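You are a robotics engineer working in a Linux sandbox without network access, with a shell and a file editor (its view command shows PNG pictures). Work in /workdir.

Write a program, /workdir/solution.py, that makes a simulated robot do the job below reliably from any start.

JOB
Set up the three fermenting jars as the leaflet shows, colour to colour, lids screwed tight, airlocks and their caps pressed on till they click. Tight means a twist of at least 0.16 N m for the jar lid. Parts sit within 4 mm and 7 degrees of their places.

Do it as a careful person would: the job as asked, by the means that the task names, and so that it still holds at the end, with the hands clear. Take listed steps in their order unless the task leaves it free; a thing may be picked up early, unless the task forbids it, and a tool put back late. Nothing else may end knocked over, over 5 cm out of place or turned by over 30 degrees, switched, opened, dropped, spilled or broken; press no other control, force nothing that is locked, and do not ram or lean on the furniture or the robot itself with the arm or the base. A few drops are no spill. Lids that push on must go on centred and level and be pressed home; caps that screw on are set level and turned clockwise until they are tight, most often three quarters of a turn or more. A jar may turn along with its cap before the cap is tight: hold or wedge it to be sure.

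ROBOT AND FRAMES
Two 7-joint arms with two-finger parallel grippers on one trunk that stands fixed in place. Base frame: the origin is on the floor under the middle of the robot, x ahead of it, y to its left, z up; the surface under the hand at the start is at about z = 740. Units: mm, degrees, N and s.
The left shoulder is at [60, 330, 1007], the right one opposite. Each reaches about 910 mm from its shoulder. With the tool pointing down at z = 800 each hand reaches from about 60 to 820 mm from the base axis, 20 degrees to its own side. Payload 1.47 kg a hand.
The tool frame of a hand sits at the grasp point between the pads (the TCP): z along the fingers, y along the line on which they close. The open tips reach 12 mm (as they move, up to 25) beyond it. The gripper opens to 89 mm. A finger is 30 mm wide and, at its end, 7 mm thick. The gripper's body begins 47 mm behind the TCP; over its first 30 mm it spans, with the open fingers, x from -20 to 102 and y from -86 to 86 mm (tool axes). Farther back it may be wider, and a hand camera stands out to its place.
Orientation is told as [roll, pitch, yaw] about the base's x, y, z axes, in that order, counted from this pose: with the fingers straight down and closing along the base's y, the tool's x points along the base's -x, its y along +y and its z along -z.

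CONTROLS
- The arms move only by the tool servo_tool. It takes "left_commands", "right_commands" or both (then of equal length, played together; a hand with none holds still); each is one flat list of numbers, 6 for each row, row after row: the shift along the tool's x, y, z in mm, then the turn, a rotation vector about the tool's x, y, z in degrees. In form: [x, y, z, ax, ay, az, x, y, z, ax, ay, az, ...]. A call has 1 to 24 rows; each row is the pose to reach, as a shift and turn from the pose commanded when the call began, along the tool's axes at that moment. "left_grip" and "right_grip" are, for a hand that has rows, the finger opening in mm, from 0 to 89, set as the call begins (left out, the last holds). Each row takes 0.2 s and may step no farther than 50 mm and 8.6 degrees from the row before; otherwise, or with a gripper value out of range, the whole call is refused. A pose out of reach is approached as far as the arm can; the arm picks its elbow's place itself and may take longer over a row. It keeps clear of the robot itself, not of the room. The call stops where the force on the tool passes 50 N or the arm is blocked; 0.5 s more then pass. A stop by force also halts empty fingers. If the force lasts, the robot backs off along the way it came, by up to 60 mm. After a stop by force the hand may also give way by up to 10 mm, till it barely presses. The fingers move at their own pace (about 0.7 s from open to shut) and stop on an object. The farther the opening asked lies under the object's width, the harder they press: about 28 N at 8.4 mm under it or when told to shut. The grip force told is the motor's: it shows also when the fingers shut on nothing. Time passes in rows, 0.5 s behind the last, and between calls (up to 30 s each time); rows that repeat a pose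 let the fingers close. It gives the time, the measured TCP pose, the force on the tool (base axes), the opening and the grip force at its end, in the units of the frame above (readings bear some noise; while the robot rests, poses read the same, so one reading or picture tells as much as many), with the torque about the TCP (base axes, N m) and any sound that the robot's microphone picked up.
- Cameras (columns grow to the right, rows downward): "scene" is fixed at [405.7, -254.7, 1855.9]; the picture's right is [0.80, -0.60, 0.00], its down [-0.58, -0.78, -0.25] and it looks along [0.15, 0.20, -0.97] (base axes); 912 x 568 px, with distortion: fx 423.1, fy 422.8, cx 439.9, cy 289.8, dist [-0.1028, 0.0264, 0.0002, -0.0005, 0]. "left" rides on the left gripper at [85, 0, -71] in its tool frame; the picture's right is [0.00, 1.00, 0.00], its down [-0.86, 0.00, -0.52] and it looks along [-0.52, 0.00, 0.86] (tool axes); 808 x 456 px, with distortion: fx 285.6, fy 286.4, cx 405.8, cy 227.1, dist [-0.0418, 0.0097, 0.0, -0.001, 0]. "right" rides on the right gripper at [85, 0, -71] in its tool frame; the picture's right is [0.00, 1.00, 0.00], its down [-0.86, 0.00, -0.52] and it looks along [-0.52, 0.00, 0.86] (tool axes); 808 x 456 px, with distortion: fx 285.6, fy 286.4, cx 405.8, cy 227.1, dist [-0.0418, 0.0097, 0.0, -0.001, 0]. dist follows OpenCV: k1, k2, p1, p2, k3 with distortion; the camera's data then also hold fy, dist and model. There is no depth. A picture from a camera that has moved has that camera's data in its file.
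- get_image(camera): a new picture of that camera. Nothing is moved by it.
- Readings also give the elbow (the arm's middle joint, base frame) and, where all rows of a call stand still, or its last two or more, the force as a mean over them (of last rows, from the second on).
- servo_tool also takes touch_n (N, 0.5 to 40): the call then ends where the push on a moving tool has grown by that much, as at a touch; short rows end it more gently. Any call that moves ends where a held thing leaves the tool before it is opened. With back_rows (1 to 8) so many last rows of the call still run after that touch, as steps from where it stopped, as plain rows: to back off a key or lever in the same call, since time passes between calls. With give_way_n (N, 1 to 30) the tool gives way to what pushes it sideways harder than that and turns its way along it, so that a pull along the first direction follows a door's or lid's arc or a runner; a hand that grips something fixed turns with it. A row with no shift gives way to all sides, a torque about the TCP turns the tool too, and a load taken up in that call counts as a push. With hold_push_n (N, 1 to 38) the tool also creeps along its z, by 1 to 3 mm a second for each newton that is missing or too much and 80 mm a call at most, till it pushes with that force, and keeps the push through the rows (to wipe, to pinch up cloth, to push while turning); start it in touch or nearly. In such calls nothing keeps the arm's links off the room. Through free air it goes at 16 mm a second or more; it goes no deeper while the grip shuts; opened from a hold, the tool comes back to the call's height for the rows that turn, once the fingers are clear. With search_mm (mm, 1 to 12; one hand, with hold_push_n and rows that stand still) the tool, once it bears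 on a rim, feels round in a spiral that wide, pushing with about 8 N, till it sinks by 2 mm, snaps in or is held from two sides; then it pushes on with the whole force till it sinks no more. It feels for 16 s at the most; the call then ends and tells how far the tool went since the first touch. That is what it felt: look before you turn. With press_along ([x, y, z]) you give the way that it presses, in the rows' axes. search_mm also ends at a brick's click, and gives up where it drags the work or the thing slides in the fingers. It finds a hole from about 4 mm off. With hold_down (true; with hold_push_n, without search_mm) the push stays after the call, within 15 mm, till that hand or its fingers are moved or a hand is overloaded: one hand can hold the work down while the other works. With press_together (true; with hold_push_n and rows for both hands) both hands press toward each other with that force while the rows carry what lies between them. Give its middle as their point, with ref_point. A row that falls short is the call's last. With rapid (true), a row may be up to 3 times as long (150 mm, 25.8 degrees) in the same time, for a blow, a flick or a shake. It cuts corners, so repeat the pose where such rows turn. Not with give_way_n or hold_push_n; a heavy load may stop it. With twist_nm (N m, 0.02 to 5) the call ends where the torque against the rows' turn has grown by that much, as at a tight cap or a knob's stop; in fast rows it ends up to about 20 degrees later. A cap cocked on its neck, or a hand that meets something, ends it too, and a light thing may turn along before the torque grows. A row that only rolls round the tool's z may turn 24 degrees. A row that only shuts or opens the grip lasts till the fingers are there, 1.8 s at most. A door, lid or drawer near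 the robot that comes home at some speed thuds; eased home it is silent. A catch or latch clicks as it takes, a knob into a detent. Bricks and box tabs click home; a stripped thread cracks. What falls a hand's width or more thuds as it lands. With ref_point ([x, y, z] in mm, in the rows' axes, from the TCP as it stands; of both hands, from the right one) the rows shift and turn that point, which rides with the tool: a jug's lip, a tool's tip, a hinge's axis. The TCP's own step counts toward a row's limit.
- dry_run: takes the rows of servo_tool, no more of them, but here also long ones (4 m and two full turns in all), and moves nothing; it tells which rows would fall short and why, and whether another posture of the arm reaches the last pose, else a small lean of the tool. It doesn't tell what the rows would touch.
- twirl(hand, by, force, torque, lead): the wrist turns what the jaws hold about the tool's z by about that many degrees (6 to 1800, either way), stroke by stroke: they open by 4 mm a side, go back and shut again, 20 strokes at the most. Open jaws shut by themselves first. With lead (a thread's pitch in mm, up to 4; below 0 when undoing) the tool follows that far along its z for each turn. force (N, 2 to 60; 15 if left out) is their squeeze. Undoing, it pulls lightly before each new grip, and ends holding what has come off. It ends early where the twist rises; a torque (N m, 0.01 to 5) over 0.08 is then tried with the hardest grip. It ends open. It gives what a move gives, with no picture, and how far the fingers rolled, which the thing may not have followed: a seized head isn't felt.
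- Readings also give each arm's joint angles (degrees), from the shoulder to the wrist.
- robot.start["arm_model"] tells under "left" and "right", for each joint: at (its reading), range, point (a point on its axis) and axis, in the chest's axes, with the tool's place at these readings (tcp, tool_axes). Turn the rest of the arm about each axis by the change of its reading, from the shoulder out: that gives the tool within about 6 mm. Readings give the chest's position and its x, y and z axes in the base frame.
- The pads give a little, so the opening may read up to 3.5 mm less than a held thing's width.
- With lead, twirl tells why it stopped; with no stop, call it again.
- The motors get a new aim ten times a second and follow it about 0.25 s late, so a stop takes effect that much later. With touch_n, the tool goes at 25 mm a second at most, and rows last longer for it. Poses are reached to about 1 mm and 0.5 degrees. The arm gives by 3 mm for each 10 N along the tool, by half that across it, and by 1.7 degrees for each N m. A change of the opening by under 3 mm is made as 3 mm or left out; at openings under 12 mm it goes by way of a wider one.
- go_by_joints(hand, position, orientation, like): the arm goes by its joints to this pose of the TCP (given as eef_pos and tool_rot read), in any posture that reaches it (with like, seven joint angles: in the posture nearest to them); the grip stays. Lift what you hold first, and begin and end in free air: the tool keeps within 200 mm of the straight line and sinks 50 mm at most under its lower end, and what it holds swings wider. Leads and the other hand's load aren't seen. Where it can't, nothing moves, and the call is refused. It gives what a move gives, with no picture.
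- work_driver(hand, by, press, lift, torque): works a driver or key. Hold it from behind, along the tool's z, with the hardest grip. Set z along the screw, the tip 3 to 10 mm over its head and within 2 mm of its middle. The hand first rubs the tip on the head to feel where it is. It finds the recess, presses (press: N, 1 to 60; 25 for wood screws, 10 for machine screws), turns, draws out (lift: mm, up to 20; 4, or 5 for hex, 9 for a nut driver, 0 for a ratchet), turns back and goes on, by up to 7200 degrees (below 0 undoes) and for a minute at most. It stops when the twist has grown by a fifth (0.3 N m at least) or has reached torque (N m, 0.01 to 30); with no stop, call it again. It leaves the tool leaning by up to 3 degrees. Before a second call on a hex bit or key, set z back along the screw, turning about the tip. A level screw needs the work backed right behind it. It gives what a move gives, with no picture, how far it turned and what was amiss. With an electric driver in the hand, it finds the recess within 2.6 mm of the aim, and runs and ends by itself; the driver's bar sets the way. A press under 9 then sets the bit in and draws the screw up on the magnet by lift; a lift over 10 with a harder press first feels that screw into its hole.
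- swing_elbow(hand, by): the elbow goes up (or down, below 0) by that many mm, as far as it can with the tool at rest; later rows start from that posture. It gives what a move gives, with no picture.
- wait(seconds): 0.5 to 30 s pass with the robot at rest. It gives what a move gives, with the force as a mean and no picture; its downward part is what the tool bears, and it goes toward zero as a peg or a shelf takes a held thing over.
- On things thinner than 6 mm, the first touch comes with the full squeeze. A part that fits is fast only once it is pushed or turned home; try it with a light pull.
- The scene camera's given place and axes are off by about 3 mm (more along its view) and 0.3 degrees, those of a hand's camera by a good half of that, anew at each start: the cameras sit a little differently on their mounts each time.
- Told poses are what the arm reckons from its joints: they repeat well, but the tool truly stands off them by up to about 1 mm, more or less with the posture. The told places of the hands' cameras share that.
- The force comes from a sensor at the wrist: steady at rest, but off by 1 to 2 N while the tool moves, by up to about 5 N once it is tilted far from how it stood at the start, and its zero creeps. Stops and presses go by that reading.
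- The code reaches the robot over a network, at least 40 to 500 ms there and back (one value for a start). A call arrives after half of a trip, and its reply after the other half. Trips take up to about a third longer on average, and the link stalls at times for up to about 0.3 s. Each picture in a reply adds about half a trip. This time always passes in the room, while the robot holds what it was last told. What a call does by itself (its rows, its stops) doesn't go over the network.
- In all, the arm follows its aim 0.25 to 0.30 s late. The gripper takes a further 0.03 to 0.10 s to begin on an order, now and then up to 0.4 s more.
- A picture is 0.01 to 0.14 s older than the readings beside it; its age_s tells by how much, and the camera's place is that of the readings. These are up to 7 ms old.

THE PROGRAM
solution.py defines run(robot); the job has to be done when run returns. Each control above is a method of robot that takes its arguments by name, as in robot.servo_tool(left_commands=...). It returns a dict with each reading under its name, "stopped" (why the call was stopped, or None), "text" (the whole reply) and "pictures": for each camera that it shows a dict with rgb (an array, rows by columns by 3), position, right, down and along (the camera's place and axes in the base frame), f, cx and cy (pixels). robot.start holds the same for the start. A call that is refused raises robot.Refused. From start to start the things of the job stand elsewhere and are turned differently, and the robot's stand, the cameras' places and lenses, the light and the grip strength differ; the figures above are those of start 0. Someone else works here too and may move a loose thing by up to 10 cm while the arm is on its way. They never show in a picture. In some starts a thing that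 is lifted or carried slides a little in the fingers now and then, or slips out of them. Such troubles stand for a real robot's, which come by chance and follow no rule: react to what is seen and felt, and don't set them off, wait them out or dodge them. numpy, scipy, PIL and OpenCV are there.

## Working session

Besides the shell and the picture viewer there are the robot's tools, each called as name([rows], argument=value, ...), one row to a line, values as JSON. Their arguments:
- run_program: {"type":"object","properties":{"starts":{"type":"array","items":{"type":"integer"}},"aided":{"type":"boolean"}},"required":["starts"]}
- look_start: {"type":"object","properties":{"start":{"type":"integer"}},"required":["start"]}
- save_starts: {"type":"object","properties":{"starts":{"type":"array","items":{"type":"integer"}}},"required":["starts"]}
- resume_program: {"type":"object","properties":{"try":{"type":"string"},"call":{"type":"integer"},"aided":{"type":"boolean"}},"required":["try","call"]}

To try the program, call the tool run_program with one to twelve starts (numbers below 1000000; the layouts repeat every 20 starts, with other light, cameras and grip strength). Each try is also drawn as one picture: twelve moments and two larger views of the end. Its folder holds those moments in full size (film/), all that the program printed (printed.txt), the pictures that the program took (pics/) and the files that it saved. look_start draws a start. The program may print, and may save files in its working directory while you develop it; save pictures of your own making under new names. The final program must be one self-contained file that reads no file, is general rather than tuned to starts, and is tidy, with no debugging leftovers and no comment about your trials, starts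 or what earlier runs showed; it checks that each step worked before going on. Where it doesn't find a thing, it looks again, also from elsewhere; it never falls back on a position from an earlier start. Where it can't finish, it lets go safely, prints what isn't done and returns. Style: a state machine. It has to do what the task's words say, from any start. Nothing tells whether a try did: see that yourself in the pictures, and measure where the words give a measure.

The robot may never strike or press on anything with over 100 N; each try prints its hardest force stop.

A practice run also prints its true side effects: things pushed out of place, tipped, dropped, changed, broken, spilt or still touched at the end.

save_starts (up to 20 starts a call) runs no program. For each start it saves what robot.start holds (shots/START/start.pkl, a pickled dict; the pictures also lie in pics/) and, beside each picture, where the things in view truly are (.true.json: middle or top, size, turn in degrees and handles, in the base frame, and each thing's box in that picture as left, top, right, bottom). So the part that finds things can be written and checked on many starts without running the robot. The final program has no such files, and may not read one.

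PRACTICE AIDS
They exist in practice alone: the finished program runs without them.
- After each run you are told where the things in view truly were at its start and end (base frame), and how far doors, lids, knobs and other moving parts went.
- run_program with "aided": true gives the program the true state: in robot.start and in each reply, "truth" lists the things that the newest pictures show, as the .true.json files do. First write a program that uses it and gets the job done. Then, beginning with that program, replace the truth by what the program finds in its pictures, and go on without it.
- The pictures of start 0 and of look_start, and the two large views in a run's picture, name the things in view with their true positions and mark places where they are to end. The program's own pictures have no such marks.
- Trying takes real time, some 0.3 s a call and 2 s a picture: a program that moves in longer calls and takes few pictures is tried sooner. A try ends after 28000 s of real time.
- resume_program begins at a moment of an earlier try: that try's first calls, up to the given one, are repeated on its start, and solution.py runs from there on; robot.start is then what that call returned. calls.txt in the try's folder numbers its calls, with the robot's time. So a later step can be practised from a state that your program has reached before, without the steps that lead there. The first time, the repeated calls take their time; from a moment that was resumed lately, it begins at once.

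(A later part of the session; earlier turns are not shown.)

```bash
cd /workdir && cat > dev/show.sh <<'EOF'
#!/bin/bash
# show.sh RUN FROM TO [width]
f=runs/$1/log.txt; [ -f $f ] || f=runs/$1/printed.txt
sed -n "$2,$3p" $f | sed -E 's/ cpu [0-9]+//; s/ +/ /g; s/\[ /[/g; s/ \]/]/g; s/-0\.([] ])/0\1/g; s/0\.([] ])/0\1/g; s/ M \[[^]]*\]//; s/lower ([0-9]+) from \[[^]]*\]/lower \1/' | cut -c1-${4:-150}
EOF
chmod +x dev/show.sh; dev/show.sh 014_start3 252 312; echo; dev/show.sh 014_start8 228 292
```

```text
 763 seat r [602.8 178.7 933.1] yaw -137 lean 16 o 39.1 j [37, 48, 11, 57, -10, 59, 5]
 x74 in hand green cap [0.1 0.1 0 0 -0.6 0] score 0.45 true-est [-0.5 0.7 -0.3]
 x74 measure green airlock False 0.07 moved [0 0 0] [0 0 0] true-est [-0.6 1.2 -0.1]
 lower 12 to [0.6 0.4 16.1] touch True part-goal [0.8 -0.6 8.1] F [0.3 -0.4 0.2] o 39.1
 769 seat r [604.5 176.6 943.6] yaw -137 lean 16 o 39.1 j [37, 48, 11, 57, -10, 60, 4]
 x75 in hand green cap [-0.1 0 -0.3 0 -0.5 0] score 0.46 true-est [-0.2 0.8 -0.1] tilt 3
 x75 measure green airlock False 0.08 moved [0 0 0] [0 0 0] true-est [-0.8 0.9 -0.1]
 lower 12 to [1.2 1.1 12.7] touch True part-goal [2.2 2.3 4.7] F [0.3 -1.4 1.3] o 39.1
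 774 seat r [606. 180.6 926.2] yaw -137 lean 17 o 39.1 j [37, 48, 11, 59, -10, 56, 4]
Trouble: the right arm did not get there (None)
 784 recover r [470.2 -459.6 1069.1] yaw 162 lean 1 o 48.5 j [-3, -10, -14, 111, -2, 79, 2]
 x76 measure stand True 0.38 moved [-1.2 -1.3 0] [0 0 -0.1] true-est [0.9 1.6 0.1]
 x76 measure green cap True 0.58 moved [-0.6 0.5 0.2] [0 0 0] true-est [0.8 1.8 0.9]
 lower 5 to [0.8 0.1 5.9] touch True F [-0.3 -0.5 0.8] o 15.6
 * ['heard: snap']
 lower 28 to [1.8 -0.4 26.8] touch True F [-1.6 -0.2 3.3] o 15.6
 798 press l [603.9 177.2 968.6] yaw 163 lean 1 o 15.6 j [-2, 19, 21, 94, -7, 68, 3]
 x77 sits green cap True 0.57 true-est [0.8 1.9 0.1]
 800 verify l [603.9 177.1 972.4] yaw 163 lean 1 o 15.6 j [-2, 19, 21, 93, -7, 69, 3]
== 800 purple cap at [490.6 -207.1 745.7] -> purple airlock: right w 39.4 cost 0.7 leans [15, 15] psi [34, -12]
 x78 measure purple cap True 0.62 moved [0.5 0 0] [0 0 0]
 806 approach r [490.2 -206.1 833.9] yaw -135 lean 15 o 53.3 j [17, 2, -2, 143, 20, 23, -48]
 lower 5 to [1. 0.9 0.3] touch False F [0.2 -0.6 0.5] o 53.3
 812 grasp r [492.8 -205.3 770] yaw -135 lean 15 o 39.6 j [14, 14, 3, 142, 31, 13, -58]
 817 carry r [600.2 100.9 944.1] yaw -152 lean 15 o 39.6 j [35, 34, 6, 78, -8, 54, 16]
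 x79 in hand purple cap [-1. 0 0.1 0 -0.2 0] score 0.49
 x79 measure stand True 0.36 moved [0.7 1. 0] [0 0 -0.1] true-est [0.1 0.7 0.1]
 x79 measure purple airlock True 0.22 moved [-0.5 0.3 0] [0 0 0]
 lower 12 to [0.8 0.2 9.2] touch False part-goal [1.1 0.3 1.1] F [-2. -1.8 10.4] o 39.6
 823 seat r [600.8 101.3 934.4] yaw -152 lean 15 o 39.6 j [35, 35, 6, 79, -9, 52, 16]
 x80 in hand purple cap [0.1 0 0 0 -0.5 0] score 0.50
 x80 measure purple airlock False 0.06 moved [0 0 0] [0 0 0]
 lower 12 to [0.4 0.4 9.] touch False part-goal [0 1. 1.] F [-1.3 -3.1 10.8] o 39.6
 830 seat r [599.9 102.4 934.1] yaw -152 lean 16 o 39.6 j [35, 34, 6, 79, -9, 51, 17]
 x81 in hand purple cap [0.1 0.1 0.1 0 -0.3 0] score 0.50
 x81 measure purple airlock False 0.09 moved [0 0 0] [0 0 0]
 lower 12 to [0.6 0.9 9.1] touch False part-goal [0.9 -0.1 1.1] F [-1.7 -1.2 9.7] o 39.6
 836 seat r [599.9 99.9 933.4] yaw -152 lean 16 o 39.6 j [35, 34, 6, 80, -9, 50, 16]
 x82 in hand purple cap [-0.1 0 -0.4 0 -0.9 0] score 0.49
 x82 measure purple airlock False 0.13 moved [0 0 0] [0 0 0]
 lower 12 to [2.5 0.3 13.9] touch True part-goal [3.6 1.5 5.9] F [0 -0.5 0.2] o 39.6
 x85 measure purple airlock True 0.40 moved [-0.1 -0.1 0.1] [0 0 0]
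Trouble: the purple cap does not go in
 857 recover r [594.5 101.6 991.9] yaw -21 lean 1 o 39.1 j [33, 56, 22, 30, -18, 94, -115]
 864 carry r [601. 102. 943.5] yaw -167 lean 17 o 39.1 j [42, 34, -2, 78, -9, 53, 32]
 x86 in hand purple cap [0.1 0 0.8 0 -0.4 0] score 0.43
 x86 measure purple airlock False 0.06 moved [0 0 0] [0 0 0]
 lower 12 to [0.7 0.3 7.7] touch False part-goal [-0.6 0.1 -0.3] F [-2.3 -3. 11.9] o 39.1
 870 seat r [598.4 100.8 934.8] yaw -167 lean 17 o 39.1 j [42, 34, -2, 80, -9, 51, 33]
 x87 in hand purple cap [0.3 0 1. 0 -0.6 0] score 0.48
 x87 measure purple airlock False 0.06 moved [0 0 0] [0 0 0]
 lower 12 to [1.1 1.8 12.6] touch True part-goal [2.6 1.1 4.6] F [0.1 -1.3 0.6] o 39.1
 875 seat r [601.6 102. 928.] yaw -167 lean 18 o 39.1 j [42, 34, -2, 81, -9, 48, 33]
Trouble: the right arm did not get there (None)
 886 recover r [471.7 -459.3 1068.5] yaw 162 lean 1 o 48.5 j [9, -10, -24, 110, -4, 79, 4]
 x88 measure stand True 0.46 moved [-0.9 -1.5 0] [0 0 0] true-est [0.8 1.8 0.1]
 x88 measure purple cap True 0.58 moved [-0.1 0.3 0.1] [0 0 0]
 lower 5 to [0.7 -0.8 5.8] touch True F [-0.3 -0.7 1.1] o 15.6
 * ['heard: snap']
 lower 28 to [1.5 -1.3 27.2] touch True F [-1.3 -0.3 2.7] o 15.6
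 900 press l [599.5 98.9 968.8] yaw 163 lean 1 o 15.6 j [6, 23, 22, 88, -9, 70, 12]

 718 verify r [531. -142.7 959.9] yaw -172 lean 0 o 27.9 j [17, 7, 5, 109, -1, 63, 14]
== 718 green cap at [841.1 -472.5 745.7] -> green airlock: right w 39.4 cost 1.4 leans [30, 30] psi [-6, 24]
 x67 measure green cap True 0.60 moved [-0.7 0.9 0] [0 0 0] true-est [0.7 -0.5 0.2]
 722 approach r [836.4 -471.9 833.8] yaw 165 lean 30 o 52.8 j [-7, 56, -4, 67, 1, 28, 6]
 lower 5 to [0.2 0.6 -0.5] touch False F [-0.1 -0.5 -0.1] o 52.8
 729 grasp r [837.3 -470 770.4] yaw 165 lean 30 o 39.1 j [-7, 62, -5, 66, 1, 22, 7]
 736 carry r [544.1 7.5 941.7] yaw -126 lean 30 o 39.1 j [6, 10, 28, 122, 15, 22, -34]
 x68 in hand green cap [-0.8 0.1 0.9 0 -0.2 0] score 0.49 true-est [0 0.1 1.5]
 x68 measure green airlock False 0.03 moved [0 0 0] [0 0 0] true-est [0.5 0.8 -0.1]
 lower 12 to [1.1 0.6 7.8] touch False part-goal [1.4 0.7 -0.2] F [-2.5 -1.3 10.7] o 39.1
 743 seat r [542.1 4.9 937.8] yaw -126 lean 30 o 39.1 j [6, 10, 28, 123, 16, 21, -35]
 x69 in hand green cap [0.2 0 -0.2 0 -0.4 0] score 0.47 true-est [0.8 0.5 1.1] tilt 1
 x69 measure green airlock False 0.04 moved [0 0 0] [0 0 0] true-est [0.8 0.7 -0.1]
 lower 12 to [1.4 0.2 7.9] touch False part-goal [1.3 0.9 0] F [-1.4 -1.1 10.4] o 39.1
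 750 seat r [541.8 5.2 936.9] yaw -126 lean 31 o 39.1 j [5, 10, 29, 123, 17, 20, -36]
 x70 in hand green cap [-0.7 0 0.7 0 -0.6 0] score 0.48 true-est [0.1 0.1 2.]
 x70 measure green airlock False 0.03 moved [0 0 0] [0 0 0] true-est [0.6 0.7 -0.1]
 lower 12 to [0.4 1.4 6.9] touch False part-goal [0.8 0.3 -1.1] F [-0.7 -0.1 9.1] o 39.1
 756 seat r [542. 3.7 939.3] yaw -126 lean 31 o 39.1 j [5, 10, 29, 123, 18, 20, -36]
 x71 in hand green cap [0.3 0 -0.2 0 -0.5 0] score 0.50 true-est [0.8 0.5 2.2]
 x71 measure green airlock False 0.04 moved [0 0 0] [0 0 0] true-est [0.6 -0.3 -0.1] tilt 1
 lower 12 to [1.1 1.5 7.3] touch False part-goal [2.2 2.8 -0.6] F [-1.9 -1. 9.1] o 39.1
 x74 measure green airlock True 0.45 moved [0.6 0.1 0.2] [0 0 0] true-est [0.6 -0.3 -0.3]
Trouble: the green cap does not go in
 780 recover r [532.7 -67.7 992.2] yaw -31 lean 0 o 39.1 j [0, 15, 33, 97, -8, 71, -114]
 785 carry r [541.7 6.4 945.3] yaw -156 lean 32 o 39.1 j [17, 8, 18, 124, -25, 19, 32]
 x75 in hand green cap [0.1 0 -0.4 0 -0.3 0] score 0.51 true-est [0.9 0.1 1.8] tilt 4
 x75 measure green airlock False 0.03 moved [0 0 0] [0 0 0] true-est [1. 0.2 -0.1]
 lower 12 to [1. 0.9 7.2] touch False part-goal [-0.4 0.7 -0.8] F [-0.1 -1. 8.3] o 39.1
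 792 seat r [539. 6. 938.] yaw -156 lean 32 o 39.1 j [17, 8, 18, 125, -27, 18, 34]
 x76 in hand green cap [0 0 -0.2 0 0.1 0] score 0.54 true-est [0.7 0.5 1.9] tilt 3
 x76 measure green airlock False 0.07 moved [0 0 0] [0 0 0] true-est [1. 0 -0.1]
 lower 12 to [1.1 0.6 13.9] touch True part-goal [2.5 0 5.9] F [-0.2 0.1 0] o 38.8
 798 seat r [543.1 5.1 944.6] yaw -156 lean 32 o 38.8 j [17, 8, 18, 124, -25, 19, 32]
 x77 in hand green cap [-0.1 0 -0.5 0 -0.1 0] score 0.54 true-est [0.9 -0.4 1.9] tilt 8
 x77 measure green airlock False 0.03 moved [0 0 0] [0 0 0] true-est [0.9 -0.2 -0.1]
 lower 12 to [1.6 0.4 7.3] touch False part-goal [1.4 2.2 -0.7] F [-1.5 -1.8 9.7] o 38.8
 805 seat r [542. 8.1 937.3] yaw -156 lean 32 o 38.8 j [17, 9, 18, 124, -27, 18, 34]
 x78 in hand green cap [-0.1 0 -0.4 0 0.2 0] score 0.49 true-est [0.3 0.7 1.9] tilt 6
 x78 measure green airlock False 0.02 moved [0 0 0] [0 0 0] true-est [-0.1 0.1 -0.1]
 lower 12 to [0 0.7 14.6] touch True part-goal [-0.7 -0.7 6.7] F [0 0 -0.3] o 38.8
 x81 measure green airlock True 0.39 moved [-0.1 0.3 0.2] [0 0 0] true-est [0.7 -0.7 -0.3]
Trouble: the green cap does not go in
 827 recover r [532.3 -68.1 992.] yaw -31 lean 0 o 38.8 j [0, 15, 33, 97, -9, 71, -114]
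 832 carry r [542.6 6.9 943.9] yaw -141 lean 32 o 38.8 j [11, 8, 24, 125, -2, 15, -4]
 x82 in hand green cap [0.4 0 -0.1 0 -0.7 0] score 0.54 true-est [0.8 0.1 2.] tilt 1
 x82 measure green airlock False 0.03 moved [0 0 0] [0 0 0] true-est [1.2 -0.1 -0.1]
 lower 12 to [1.3 2.3 10] touch True part-goal [3.6 3.2 2.1] F [-0.4 0.4 0.9] o 38.8
 837 seat r [545.3 8.9 924.8] yaw -141 lean 33 o 38.8 j [12, 11, 23, 127, -5, 10, -2]
 x83 measure green cap True 0.46 moved [0.2 0 0.2] [0 0 0] true-est [1.4 1.4 4.9] tilt 19
 lower 5 to [-0.6 0.6 12.7] touch True F [0.1 0 1.9] o 16.0
 * ['stopped in row 2 (right hand): the force on the tool passed its limit at 50 N (the readings are from after the stop); the commanded pose is now t
Trouble: the right hand was stopped (stopped in row 2 (right hand): the force on the tool passed its limit at 50 N (the readings are from after the st
 850 recover r [545.2 9.7 1003.1] yaw -141 lean 0 o 16.0 j [18, 25, 23, 80, -10, 77, 2]
 x84 measure green cap True 0.58 moved [-0.6 -0.6 0.5] [0 0 0] true-est [0.9 0.2 0.5]
 lower 5 to [0.5 0.5 5.6] touch True F [-0.3 -0.3 1.3] o 16.0
 * ['heard: snap']
 lower 28 to [0.7 0.8 26.9] touch True F [-1.7 -1.4 2.9] o 16.0
 862 press r [545.4 7.9 968.7] yaw -141 lean 0 o 16.0 j [17, 25, 22, 85, -10, 71, 2]
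 x85 sits green cap True 0.56 true-est [1. 1. 0]
 864 verify r [545.3 7.7 972.6] yaw -141 lean 0 o 16.0 j [17, 25, 22, 85, -10, 72, 2]
== 864 purple cap at [485.7 -456.3 745.7] -> purple airlock: right w 39.4 cost 0.1 leans [0, 0] psi [2, -4]
 x86 measure purple cap True 0.65 moved [0.1 -0.1 0] [0 0 0]
 869 approach r [486.8 -456.4 830.7] yaw 165 lean 0 o 52.8 j [-13, 7, -3, 133, 1, 40, -3]
 lower 5 to [0.4 0 -0.2] touch False F [0.2 -0.2 0.3] o 52.8
```

```bash
cd /workdir && dev/show.sh 014_start3 240 251 | grep -E "lower|in hand|measure"; echo; dev/show.sh 014_start10 19 72 140; echo; dev/show.sh 014_start4 30 48; dev/show.sh 014_start4 143 164
```

```text
 x71 measure green cap True 0.56 moved [-0.5 0 0] [0 0 0] true-est [0 0.3 0.3]
 lower 5 to [0.4 -0.2 0.6] touch False F [0 -0.3 0.6] o 53.5
 x72 in hand green cap [0.2 0 0.3 0 0 0] score 0.45 true-est [0 0.6 0.1]
 x72 measure green airlock False 0.07 moved [0 0 0] [0 0 0] true-est [-0.6 0.8 -0.1]
 lower 12 to [0.7 0.7 9.4] touch False part-goal [1. 1. 1.4] F [-1.7 -1.5 10.2] o 39.1
 x73 in hand green cap [-0.2 0 -0.3 0 -0.6 0] score 0.44 true-est [0.1 -0.2 -0.4]
 x73 measure green airlock False 0.06 moved [0 0 0] [0 0 0] true-est [-0.4 1. -0.1]
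 lower 12 to [0.5 0.6 9.5] touch False part-goal [0.4 1.4 1.4] F [-0.1 -1.4 9.6] o 39.1

 x19 sits carrot jar True 0.35 true-est [-0.1 -0.3 0]
 138 verify l [604.3 -74.2 898.] yaw 91 lean 0 o 65.7 j [42, 48, -9, 59, 7, 73, -56]
== 138 beetroot jar at [545.5 248.8 778.] -> stand: left w 55.4 cost 0.3 leans [0, 0] psi [-35, -58]
 x20 measure beetroot jar True 0.27 moved [0.3 -0.5 0] [0 0 0.7] true-est [2.2 -5.3 0]
 141 approach l [544.7 249.3 862.7] yaw 135 lean 0 o 69.8 j [34, 13, -25, 121, 7, 48, -41]
 lower 5 to [0.2 0 -0.2] touch False F [-0.1 -0.2 -0.1] o 69.8
Trouble: the fingers missed the beetroot jar
 151 recover l [545.6 248. 862.5] yaw 136 lean 0 o 67.9 j [33, 13, -24, 121, 7, 48, -39]
== 151 beetroot jar at [545.8 248.3 778.] -> stand: left w 55.4 cost 0.3 leans [0, 0] psi [-35, -58]
 x21 measure beetroot jar True 0.33 moved [0.3 -0.3 0] [0 0 0.2] true-est [2.9 -4. 0]
 153 approach l [545.6 248. 862.4] yaw 136 lean 0 o 67.9 j [33, 13, -24, 121, 7, 48, -40]
 lower 5 to [-0.2 -0.4 0.4] touch False F [-0.2 -0.4 0] o 67.9
 158 grasp l [545.9 247.8 798.2] yaw 136 lean 0 o 58.3 j [33, 21, -24, 123, 13, 38, -44]
 163 carry l [603.7 1.2 839.7] yaw 91 lean 0 o 58.3 j [39, 40, -11, 82, 8, 59, -62]
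 x22 in hand beetroot jar [1.2 0 1.7 0 0.4 0] score 0.34 true-est [-0.7 -3. 1.7]
 lower 6 to [0.2 -0.2 24.8] touch True part-goal [0.2 -0.5 16.8] F [-0.5 -0.4 -2.] o 58.3
 168 seat l [602.3 2.9 841.1] yaw 91 lean 0 o 58.3 j [40, 40, -12, 82, 9, 59, -63]
 x23 in hand beetroot jar [0 0 -0.4 0 0.1 0] score 0.33 true-est [-0.2 -2.8 1.]
 lower 6 to [0.2 -0.6 24.6] touch True part-goal [-0.4 -0.3 16.6] F [0.1 -0.3 -1.8] o 58.0
 173 seat l [602.3 3.2 840.7] yaw 91 lean 0 o 58.0 j [40, 40, -12, 82, 9, 59, -63]
 x24 in hand beetroot jar [0.1 -0.1 -0.2 0 0.3 0] score 0.34 true-est [-0.3 -3. 1.1]
 lower 6 to [0.3 -0.4 25.3] touch True part-goal [0.2 -1.2 17.3] F [-0.5 0 -1.8] o 58.0
 177 seat l [602.7 2. 841.] yaw 91 lean 1 o 58.0 j [40, 40, -12, 82, 8, 59, -62]
 x25 in hand beetroot jar [0.9 0 -0.1 0 0 0] score 0.38 true-est [0.2 -2.1 0.8] tilt 1
 lower 6 to [0.5 0.1 23.6] touch True part-goal [1.1 0.7 15.6] F [-0.1 0 -2.5] o 58.0
Trouble: the beetroot jar does not go in
 196 recover l [597. 2.1 991.8] yaw -92 lean 0 o 58.0 j [57, 38, -41, 67, 24, 83, 108]
 204 carry l [602.5 3.7 840.4] yaw 91 lean 1 o 58.0 j [38, 40, -10, 82, 6, 59, -61]
 x29 in hand beetroot jar [0.2 0 -0.3 0 0 0] score 0.37 true-est [0.3 -2.6 1.1] tilt 1
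 lower 6 to [0.6 0.7 23.5] touch True part-goal [-0.6 0.4 15.5] F [0.2 -0.1 -2.2] o 57.7
 208 seat l [601.8 4. 840.9] yaw 91 lean 1 o 57.7 j [38, 39, -9, 82, 6, 59, -61]
 x30 in hand beetroot jar [0.1 0 -0.3 0 0.2 0] score 0.37 true-est [0.1 -1.7 0.4] tilt 1
 lower 6 to [0.3 0.4 24.6] touch True part-goal [1.6 -0.3 16.6] F [-0.1 0 -2.3] o 57.4
 213 seat l [603.8 3.8 840.3] yaw 91 lean 1 o 57.4 j [38, 40, -9, 81, 6, 60, -61]
 x31 in hand beetroot jar [0.4 0.1 -0.1 0 0.4 0] score 0.41 true-est [0.3 -1.3 -0.1]
 lower 6 to [0.3 -1. 22.6] touch True part-goal [0.1 0.8 14.6] F [0.2 -0.7 -2.6] o 57.4
 218 seat l [602.4 5.1 840.6] yaw 91 lean 2 o 57.4 j [38, 40, -9, 82, 5, 59, -61]
 x32 in hand beetroot jar [0.3 0.1 -0.1 0 0.3 0] score 0.41 true-est [0.6 -0.3 -0.5] tilt 1
 lower 6 to [-0.1 1.1 23.] touch True part-goal [-1. -0.5 15.] F [0.9 0.7 -2.5] o 56.7
Trouble: the beetroot jar does not go in
 236 recover l [597.7 1.7 992.1] yaw -91 lean 0 o 56.7 j [54, 37, -35, 67, 20, 82, 110]
 244 carry l [602.3 4.2 839.5] yaw 91 lean 2 o 56.7 j [35, 40, -5, 81, 3, 60, -60]
 x36 in hand beetroot jar [-0.1 0 -0.8 0 -0.5 0] score 0.41 true-est [-0.1 -0.5 -0.2]
 lower 6 to [-0.4 0.8 25.2] touch True part-goal [1.6 1.8 17.2] F [-0.3 -0.5 -2.5] o 56.4
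 248 seat l [604.5 5.5 839.5] yaw 91 lean 2 o 56.4 j [36, 40, -7, 81, 4, 60, -60]
 x37 in hand beetroot jar [-0.2 0 0.9 0 -0.4 0] score 0.39 true-est [0.6 -1.1 -0.3] tilt 1
 lower 6 to [1.6 0.1 8.1] touch True part-goal [-0.8 1.2 0] F [1.2 -0.4 -1.7] o 56.4
 254 seat l [602.3 5.5 810.2] yaw 91 lean 1 o 56.4 j [36, 42, -6, 83, 4, 56, -61]
 x38 sits beetroot jar True 0.37 true-est [-0.8 0.1 0]
 258 verify l [602.9 1.3 898.5] yaw 91 lean 0 o 65.7 j [35, 36, -6, 77, 4, 67, -60]
== 258 cabbage jar at [797.7 75.8 778.] -> stand: left w 55.4 cost 1.3 leans [30, 30] psi [30, -76]
 x39 measure cabbage jar True 0.35 moved [-0.4 0.3 0] [0 0 0.3] true-est [-3.4 -3.1 0]
 263 approach l [792.7 75.7 860.7] yaw -173 lean 30 o 69.8 j [40, 56, -30, 68, 14, 35, 25]
 lower 5 to [0.3 0.6 0.1] touch False F [1.6 -1.7 -0.3] o 69.8

 158 verify l [520.8 33.2 898.1] yaw -176 lean 0 o 65.3 j [52, 20, -22, 105, 9, 57, 31]
== 158 cabbage jar at [593.6 170.4 778.] -> stand: left w 55.4 cost 0.0 leans [0, 0] psi [-3, 43]
 x23 measure cabbage jar True 0.35 moved [-0.3 0 0] [0 0 0.9] true-est [-0.3 -1.4 0]
 161 approach l [594.1 170.2 863.] yaw 160 lean 0 o 69.1 j [35, 24, -21, 104, 10, 53, -10]
 lower 5 to [0.8 0.9 0.4] touch False F [0 0 0] o 69.1
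 166 grasp l [594.1 171.2 798.6] yaw 161 lean 0 o 56.0 j [35, 31, -20, 107, 15, 45, -12]
 * ['stopped in row 5 (left hand): the held thing left the tool; the commanded pose is now the measured one']
Trouble: the left arm did not get there (stopped in row 5 (left hand): the held thing left the tool; the commanded pose is now the measured one)
 170 recover l [592.5 171.1 963.4] yaw 161 lean 0 o 45.1 j [36, 18, -23, 96, 7, 67, -7]
 seek cabbage jar [595. 172.] 0.49
 185 search l [593.8 171.3 960] yaw -77 lean 0 o 88.3 j [50, 21, -40, 96, 15, 68, 110]
== 185 cabbage jar at [594.7 172.3 778.] -> stand: left w 55.4 cost 0.0 leans [0, 0] psi [-4, 43]
 x27 measure cabbage jar True 0.32 moved [0.1 0 0] [0 0 0.1] true-est [0.1 -1.3 0]
 193 approach l [593.8 172.3 863.3] yaw 160 lean 0 o 69.4 j [32, 24, -17, 104, 8, 54, -9]
 lower 5 to [0.6 0.4 -0.3] touch False F [0.3 0.3 -0.2] o 69.4
 199 grasp l [595.5 172.6 797.8] yaw 160 lean 0 o 56.0 j [32, 30, -17, 107, 12, 44, -12]
 203 carry l [445.2 27.6 839.7] yaw -175 lean 0 o 56.0 j [50, 14, -12, 122, 4, 44, 40]
 x28 in hand cabbage jar [-0.2 -0.1 4.3 0.1 0.2 0] score 0.42 true-est [0 -0.7 -1.7]
 lower 6 to [-0.4 0.2 9.5] touch True part-goal [-0.4 -0.2 1.5] F [-0.1 0 -2.3] o 56.0
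 elbow [-37. 39. 71. 110 -15. 47. 100] -> [-18. 23. 46. 110 13. 46. 81.]
 489 carry r [603.1 22.7 909.6] yaw 108 lean 60 o 33.9 j [-18, 52, 50, 86, 27, 57, 74]
 x52 in hand orange airlock [0.3 0.2 1. 0 -0.1 0] score 0.40
 x52 measure stand False 0.13 moved [0 0 0] [0 0 0] true-est [-0.4 -1.5 0.1]
 x52 measure orange lid True 0.39 moved [-0.8 -1.3 -0.3] [0 0 0]
 elbow [-18. 52. 50 86. 27. 57. 74.] -> [-1. 43. 23. 84. 50 67. 64.]
 x55 measure stand True 0.61 moved [0.2 -1.9 0] [0 0 -0.3] true-est [-0.7 0.4 0.1]
 x55 measure orange lid True 0.65 moved [0.1 1.8 0.1] [0 0 0]
Trouble: the stand is not where it was
 504 recover r [521.4 28.8 991.7] yaw -22 lean 0 o 33.9 j [7, 27, 41, 84, -18, 76, -109]
 513 carry r [602.3 20.5 910.4] yaw 108 lean 60 o 33.9 j [1, 42, 20, 84, 52, 68, 63]
 x56 in hand orange airlock [0.2 0 -0.4 0 0.1 0] score 0.43
 x56 measure stand False 0.20 moved [0 0 0] [0 0 0] true-est [-0.7 0.5 0.1]
 x56 measure orange lid True 0.42 moved [-0.3 -1. 0.1] [0 0 0]
 x59 measure orange lid True 0.67 moved [0.2 1.1 0.1] [0 0 0]
Trouble: the stand is not where it was
 527 recover r [522.1 27. 991.8] yaw -22 lean 0 o 33.9 j [7, 27, 40, 84, -18, 76, -110]
 536 carry r [602.8 21. 910] yaw 108 lean 60 o 33.9 j [1, 42, 20, 84, 52, 68, 63]
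 x60 in hand orange airlock [0.2 0.1 -0.3 0 0 0] score 0.42
 x60 measure stand False 0.18 moved [0 0 0] [0 0 0] true-est [-0.5 0.5 0.1]
 x60 measure orange lid True 0.43 moved [0.1 -1. 0.1] [0 0 0]
 lower 5 to [-0.1 0.5 9.2] touch True part-goal [-0.5 0.7 1.3] F [2.3 1.8 3.2] o 33.9
```

```bash
cd /workdir && dev/show.sh 014_start4 228 248 130; echo; dev/show.sh 014_start5 272 290 130;  dev/show.sh 014_start5 314 362 130
```

```text
== 681 bell at [774. -61.4 755.2] -> green airlock: right w 18.8 cost 0.6 leans [15, 15] psi [-6, -11]
 x74 measure bell True 0.49 moved [-0.3 0.2 0] [0 0 0] true-est [0.3 1.3 -0.2]
 685 approach r [775.5 -59.9 855.3] yaw -165 lean 15 o 33.3 j [14, 60, 16, 50, -18, 57, 13]
 lower 5 to [0 -0.8 0.6] touch False F [-0.5 0.2 0.4] o 33.3
 691 grasp r [774.4 -61.9 790.7] yaw -165 lean 15 o 18.9 j [14, 64, 15, 53, -18, 50, 13]
 * ['heard: thud', 'stopped in row 7 (right hand): the held thing left the tool; the commanded pose is now the measured one']
Trouble: the right arm did not get there (stopped in row 7 (right hand): the held thing left the tool; the commanded pose is now t
 695 recover r [774.4 -61.9 1025.2] yaw -165 lean 21 o 8.3 j [16, 53, 15, 36, -15, 71, 10]
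 seek bell [744. -72.] 0.49 TIPPED 90
 710 search r [774.4 -62.1 959.8] yaw -39 lean 17 o 89.0 j [10, 58, 29, 39, -26, 70, -112]
== 710 bell at [744. -72.2 749.3] -> green airlock: left w 18.8 cost 3.4 leans [50, 40] psi [67, 2] VIA [380 400 740]
 x78 measure bell True 0.45 moved [-1.5 1.3 0] [0 0 -0.3] true-est [-1.6 -1.1 0.7] tilt 90
 x78 measure slate True 0.46 moved [-1.1 2.7 0] [0 0 0.5] true-est [0.1 -1.3 0.1]
 722 approach l [729.7 -78.1 838.1] yaw -157 lean 50 o 33.3 j [36, 64, 11, 54, -70, 58, 99]
 lower 5 to [-0.2 -0.5 -0.5] touch False F [0.9 0.2 -1.1] o 33.3
 727 grasp l [726.8 -77.8 772.3] yaw -157 lean 50 o 18.9 j [35, 70, 12, 52, -73, 55, 104]
 x79 in hand bell [-0.4 0 -0.3 0 0.2 0] score 0.44 true-est [0.1 -1. 0.8]
 elbow [-32. 28. 20 114. -7. 80 8.] -> [-32. 28. 20 114. -7. 80 8.]
 lower 4 to [0.3 0.3 5.8] touch True part-goal [-64.9 373.9 -119.3] F [-1.2 0.6 2.] o 18.9
 elbow [-33. 30 21. 115. -8. 77. 9.] -> [-33. 30 21. 115. -8. 77. 9.]
 744 set_down l [401.6 405.3 836.5] yaw -165 lean 40 o 28.2 j [-33, 23, 22, 114, -5, 86, 8]

== 825 slate at [791.1 -373.9 769.9] -> stand: right w 5.8 cost 1.0 leans [15, 15] psi [136, 55]
 x80 measure slate True 0.57 moved [0.7 -0.4 0] [0 0 -0.8] true-est [-0.7 -0.7 0.1]
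 831 approach r [787.7 -371.3 866.5] yaw -44 lean 15 o 19.5 j [-5, 51, 8, 61, -19, 58, -128]
 lower 5 to [0.7 -0.1 0.8] touch False F [-0.1 0.1 0.2] o 19.5
 837 grasp r [789.6 -371.7 802.1] yaw -45 lean 15 o 6.1 j [-4, 56, 7, 62, -20, 52, -125]
 * ['heard: thud', 'stopped in row 13 (right hand): the held thing left the tool; the commanded pose is now the measured one']
Trouble: the right arm did not get there (stopped in row 13 (right hand): the held thing left the tool; the commanded pose is now 
 844 recover r [693.9 -215.6 1043.8] yaw -68 lean 14 o 0.0 j [12, 36, 7, 56, -18, 87, -94]
 seek slate [723. -72.] 0.65 TIPPED 100
 862 search r [694.2 -219. 960.1] yaw -50 lean 0 o 88.8 j [-1, 38, 18, 66, -11, 78, -114]
== 862 slate at [723. -72.3 748.3] -> stand: right w 45.6 cost 2.6 leans [5, 5] psi [-47, -17] VIA [359.9 278.5 753.5]
 x84 measure slate True 0.55 moved [-0.3 -0.6 0] [0 0 0.4] true-est [0.3 -0.2 -0.3] tilt 100
 875 approach r [730.9 -75.4 833.3] yaw 155 lean 5 o 60.0 j [25, 59, -7, 51, 3, 67, 46]
 lower 5 to [-0.5 -0.2 -0.2] touch False F [-0.5 0 -0.2] o 60.0
 882 grasp r [729.8 -76.4 768.7] yaw 155 lean 5 o 46.1 j [26, 63, -9, 54, 6, 60, 45]
 x85 in hand slate [0.1 -0.1 0.2 0 0.9 0] score 0.53 true-est [0.1 0 0.3] tilt 100
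 lower 4 to [0.4 0.9 6.1] touch True part-goal [-230.7 333.9 1.4] F [-0.4 0 0] o 46.1
 897 set_down r [385.9 306.6 833.6] yaw -133 lean 4 o 55.2 j [59, 57, 8, 54, -8, 65, 20]
 elbow [49. -30 -49. 131. -23. 72. -35.] -> [29. -22. -34. 132. -13. 68. -44.]
 x93 sits slate True 0.45 true-est [-0.3 -1.3 0]
 985 verify l [590.9 -54.4 943.3] yaw -92 lean 0 o 14.7 j [23, 41, 22, 64, -15, 77, 130]
== 985 tamper at [672.7 -127.6 798.5] -> stand: right w 24 cost 0.1 leans [0, 0] psi [-3, -78]
 x94 measure tamper False 0.00 moved [0 0 0] [0 0 0]
 seek tamper -
Trouble: the tamper is gone
 996 recover r [672.5 -126.7 990.9] yaw -164 lean 0 o 38.1 j [24, 37, -9, 61, 6, 82, 0]
 seek tamper -
 1011 search r [673. -128.1 960.7] yaw -42 lean 0 o 88.3 j [12, 37, 11, 67, -7, 76, -117]
 seek tamper [674. 329.] 0.25 TIPPED 92
 1064 search r [432.6 -291.5 1000.2] yaw -180 lean 0 o 88.3 j [26, -21, -18, 131, -7, 69, 12]
== 1064 tamper at [674. 329.2 753.8] -> stand: left w 18 cost 2.9 leans [47, 45] psi [33, 2] VIA [380 400 740]
 x108 measure tamper True 0.22 moved [-0.8 -0.6 0] [0 0 0.1] true-est [0.7 -0.6 0.2] tilt 92
 1072 approach l [664.9 325.1 838.8] yaw -157 lean 47 o 32.0 j [20, 25, -21, 116, -104, 10, 127]
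 lower 5 to [0.2 0.2 -0.3] touch False F [-0.1 0.4 -0.1] o 32.0
 1078 grasp l [665. 325. 773.8] yaw -157 lean 47 o 17.9 j [15, 34, -15, 112, -121, 15, 146]
 x109 in hand tamper [-0.1 0.1 -0.2 0 -0.3 0] score 0.35 true-est [0 -0.5 0.3]
 lower 4 to [0.3 0.2 6.2] touch True part-goal [-199.3 729.5 -11.8] F [0.3 0.2 0] o 17.9
 1090 set_down l [400.5 405.5 872.4] yaw -165 lean 45 o 26.9 j [-16, 21, 3, 108, 0, 95, 2]
== 1090 tamper at [380 400 798.5] -> stand: left w 24 cost 3.6 leans [0, 0] psi [3, 7] VIA [380 200 740]
 x110 measure tamper True 0.39 moved [0.5 0.9 0] [0 0 0] true-est [0.5 0.1 0.5]
 1093 approach l [380.6 400 926.6] yaw -165 lean 0 o 37.6 j [-15, -25, 3, 148, 1, 57, 2]
 lower 5 to [0.6 0.8 -0.4] touch False F [0 0.2 -0.1] o 37.6
 1099 grasp l [381.1 401.7 861.9] yaw -165 lean 0 o 23.7 j [-15, -18, 3, 154, 1, 43, 1]
 x111 in hand tamper [-0.3 0.2 -1.2 0 -0.6 0] score 0.49 true-est [-0.4 0.1 -0.8]
 lower 4 to [0.9 -0.9 6.8] touch True part-goal [-198. 527.9 -11.1] F [-0.3 0.1 0.6] o 23.7
 1110 set_down l [379.8 199.6 926.8] yaw 165 lean 1 o 32.3 j [5, -23, 17, 146, 8, 56, 1]
== 1110 tamper at [380 200 798.5] -> stand: right w 24 cost 0.6 leans [0, 0] psi [1, -78]
 x112 measure tamper True 0.43 moved [-0.3 -0.2 0] [0 0 0] true-est [0.3 -0.8 0.5]
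 1116 approach r [381.8 200.4 929.3] yaw -120 lean 1 o 38.1 j [53, 32, 8, 80, -4, 69, 1]
 lower 5 to [0.6 0.3 0.2] touch False F [-0.6 0.5 -0.1] o 38.1
 1122 grasp r [380.3 200.1 862.5] yaw -120 lean 0 o 23.7 j [53, 35, 8, 87, -5, 59, 3]
 * ['stopped in row 6 (right hand): the held thing left the tool; the commanded pose is now the measured one']
Trouble: the right arm did not get there (stopped in row 6 (right hand): the held thing left the tool; the commanded pose is now t
 1127 recover r [378.5 199.7 1075.3] yaw -120 lean 0 o 14.1 j [54, 33, 9, 53, -5, 93, 2]
 seek tamper [413. 299.] 0.41 TIPPED 92
 1148 search l [379.4 199.8 960.4] yaw -82 lean 0 o 88.8 j [-22, -31, 39, 140, 21, 66, 102]
== 1148 tamper at [412.7 298.8 753.8] -> stand: left w 18 cost 3.1 leans [37, 55] psi [55, 90] VIA [380 400 740]
 x116 measure tamper True 0.42 moved [-0.4 -0.9 0] [0 0 -0.2] true-est [-0.3 0 0.2] tilt 92
 1152 approach l [415.7 307.9 836.7] yaw -109 lean 37 o 32.0 j [-28, 6, 14, 136, 33, 64, 36]
 lower 5 to [-0.4 0.4 -0.1] touch False F [-0.1 0.2 -0.2] o 32.0
 1159 grasp l [415.1 306.8 772.4] yaw -109 lean 37 o 17.9 j [-27, 16, 14, 136, 34, 54, 32]
 x117 in hand tamper [-0.1 0.1 -1.2 0 -0.2 0] score 0.26 true-est [1. 0.4 -1.4]
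 lower 4 to [0 0.2 7.2] touch True part-goal [-199.1 729.2 -10.6] F [0.3 0.4 -0.7] o 17.9
 1172 set_down l [370.7 383.9 871.9] yaw -120 lean 56 o 26.9 j [-16, -29, 37, 170, -66, 42, 133]
Trouble: no grip takes the tamper to its place
 1178 recover l [370.6 384.1 936.8] yaw -120 lean 56 o 26.9 j [-7, -42, 28, 169, -52, 47, 113]
== 1178 tamper at [380 400 798.5] -> stand: left w 24 cost 3.6 leans [0, 0] psi [2, 7] VIA [380 200 740]
 x118 measure tamper True 0.41 moved [0.8 1. 0] [0 0 0] true-est [0.2 0 0.5]
```

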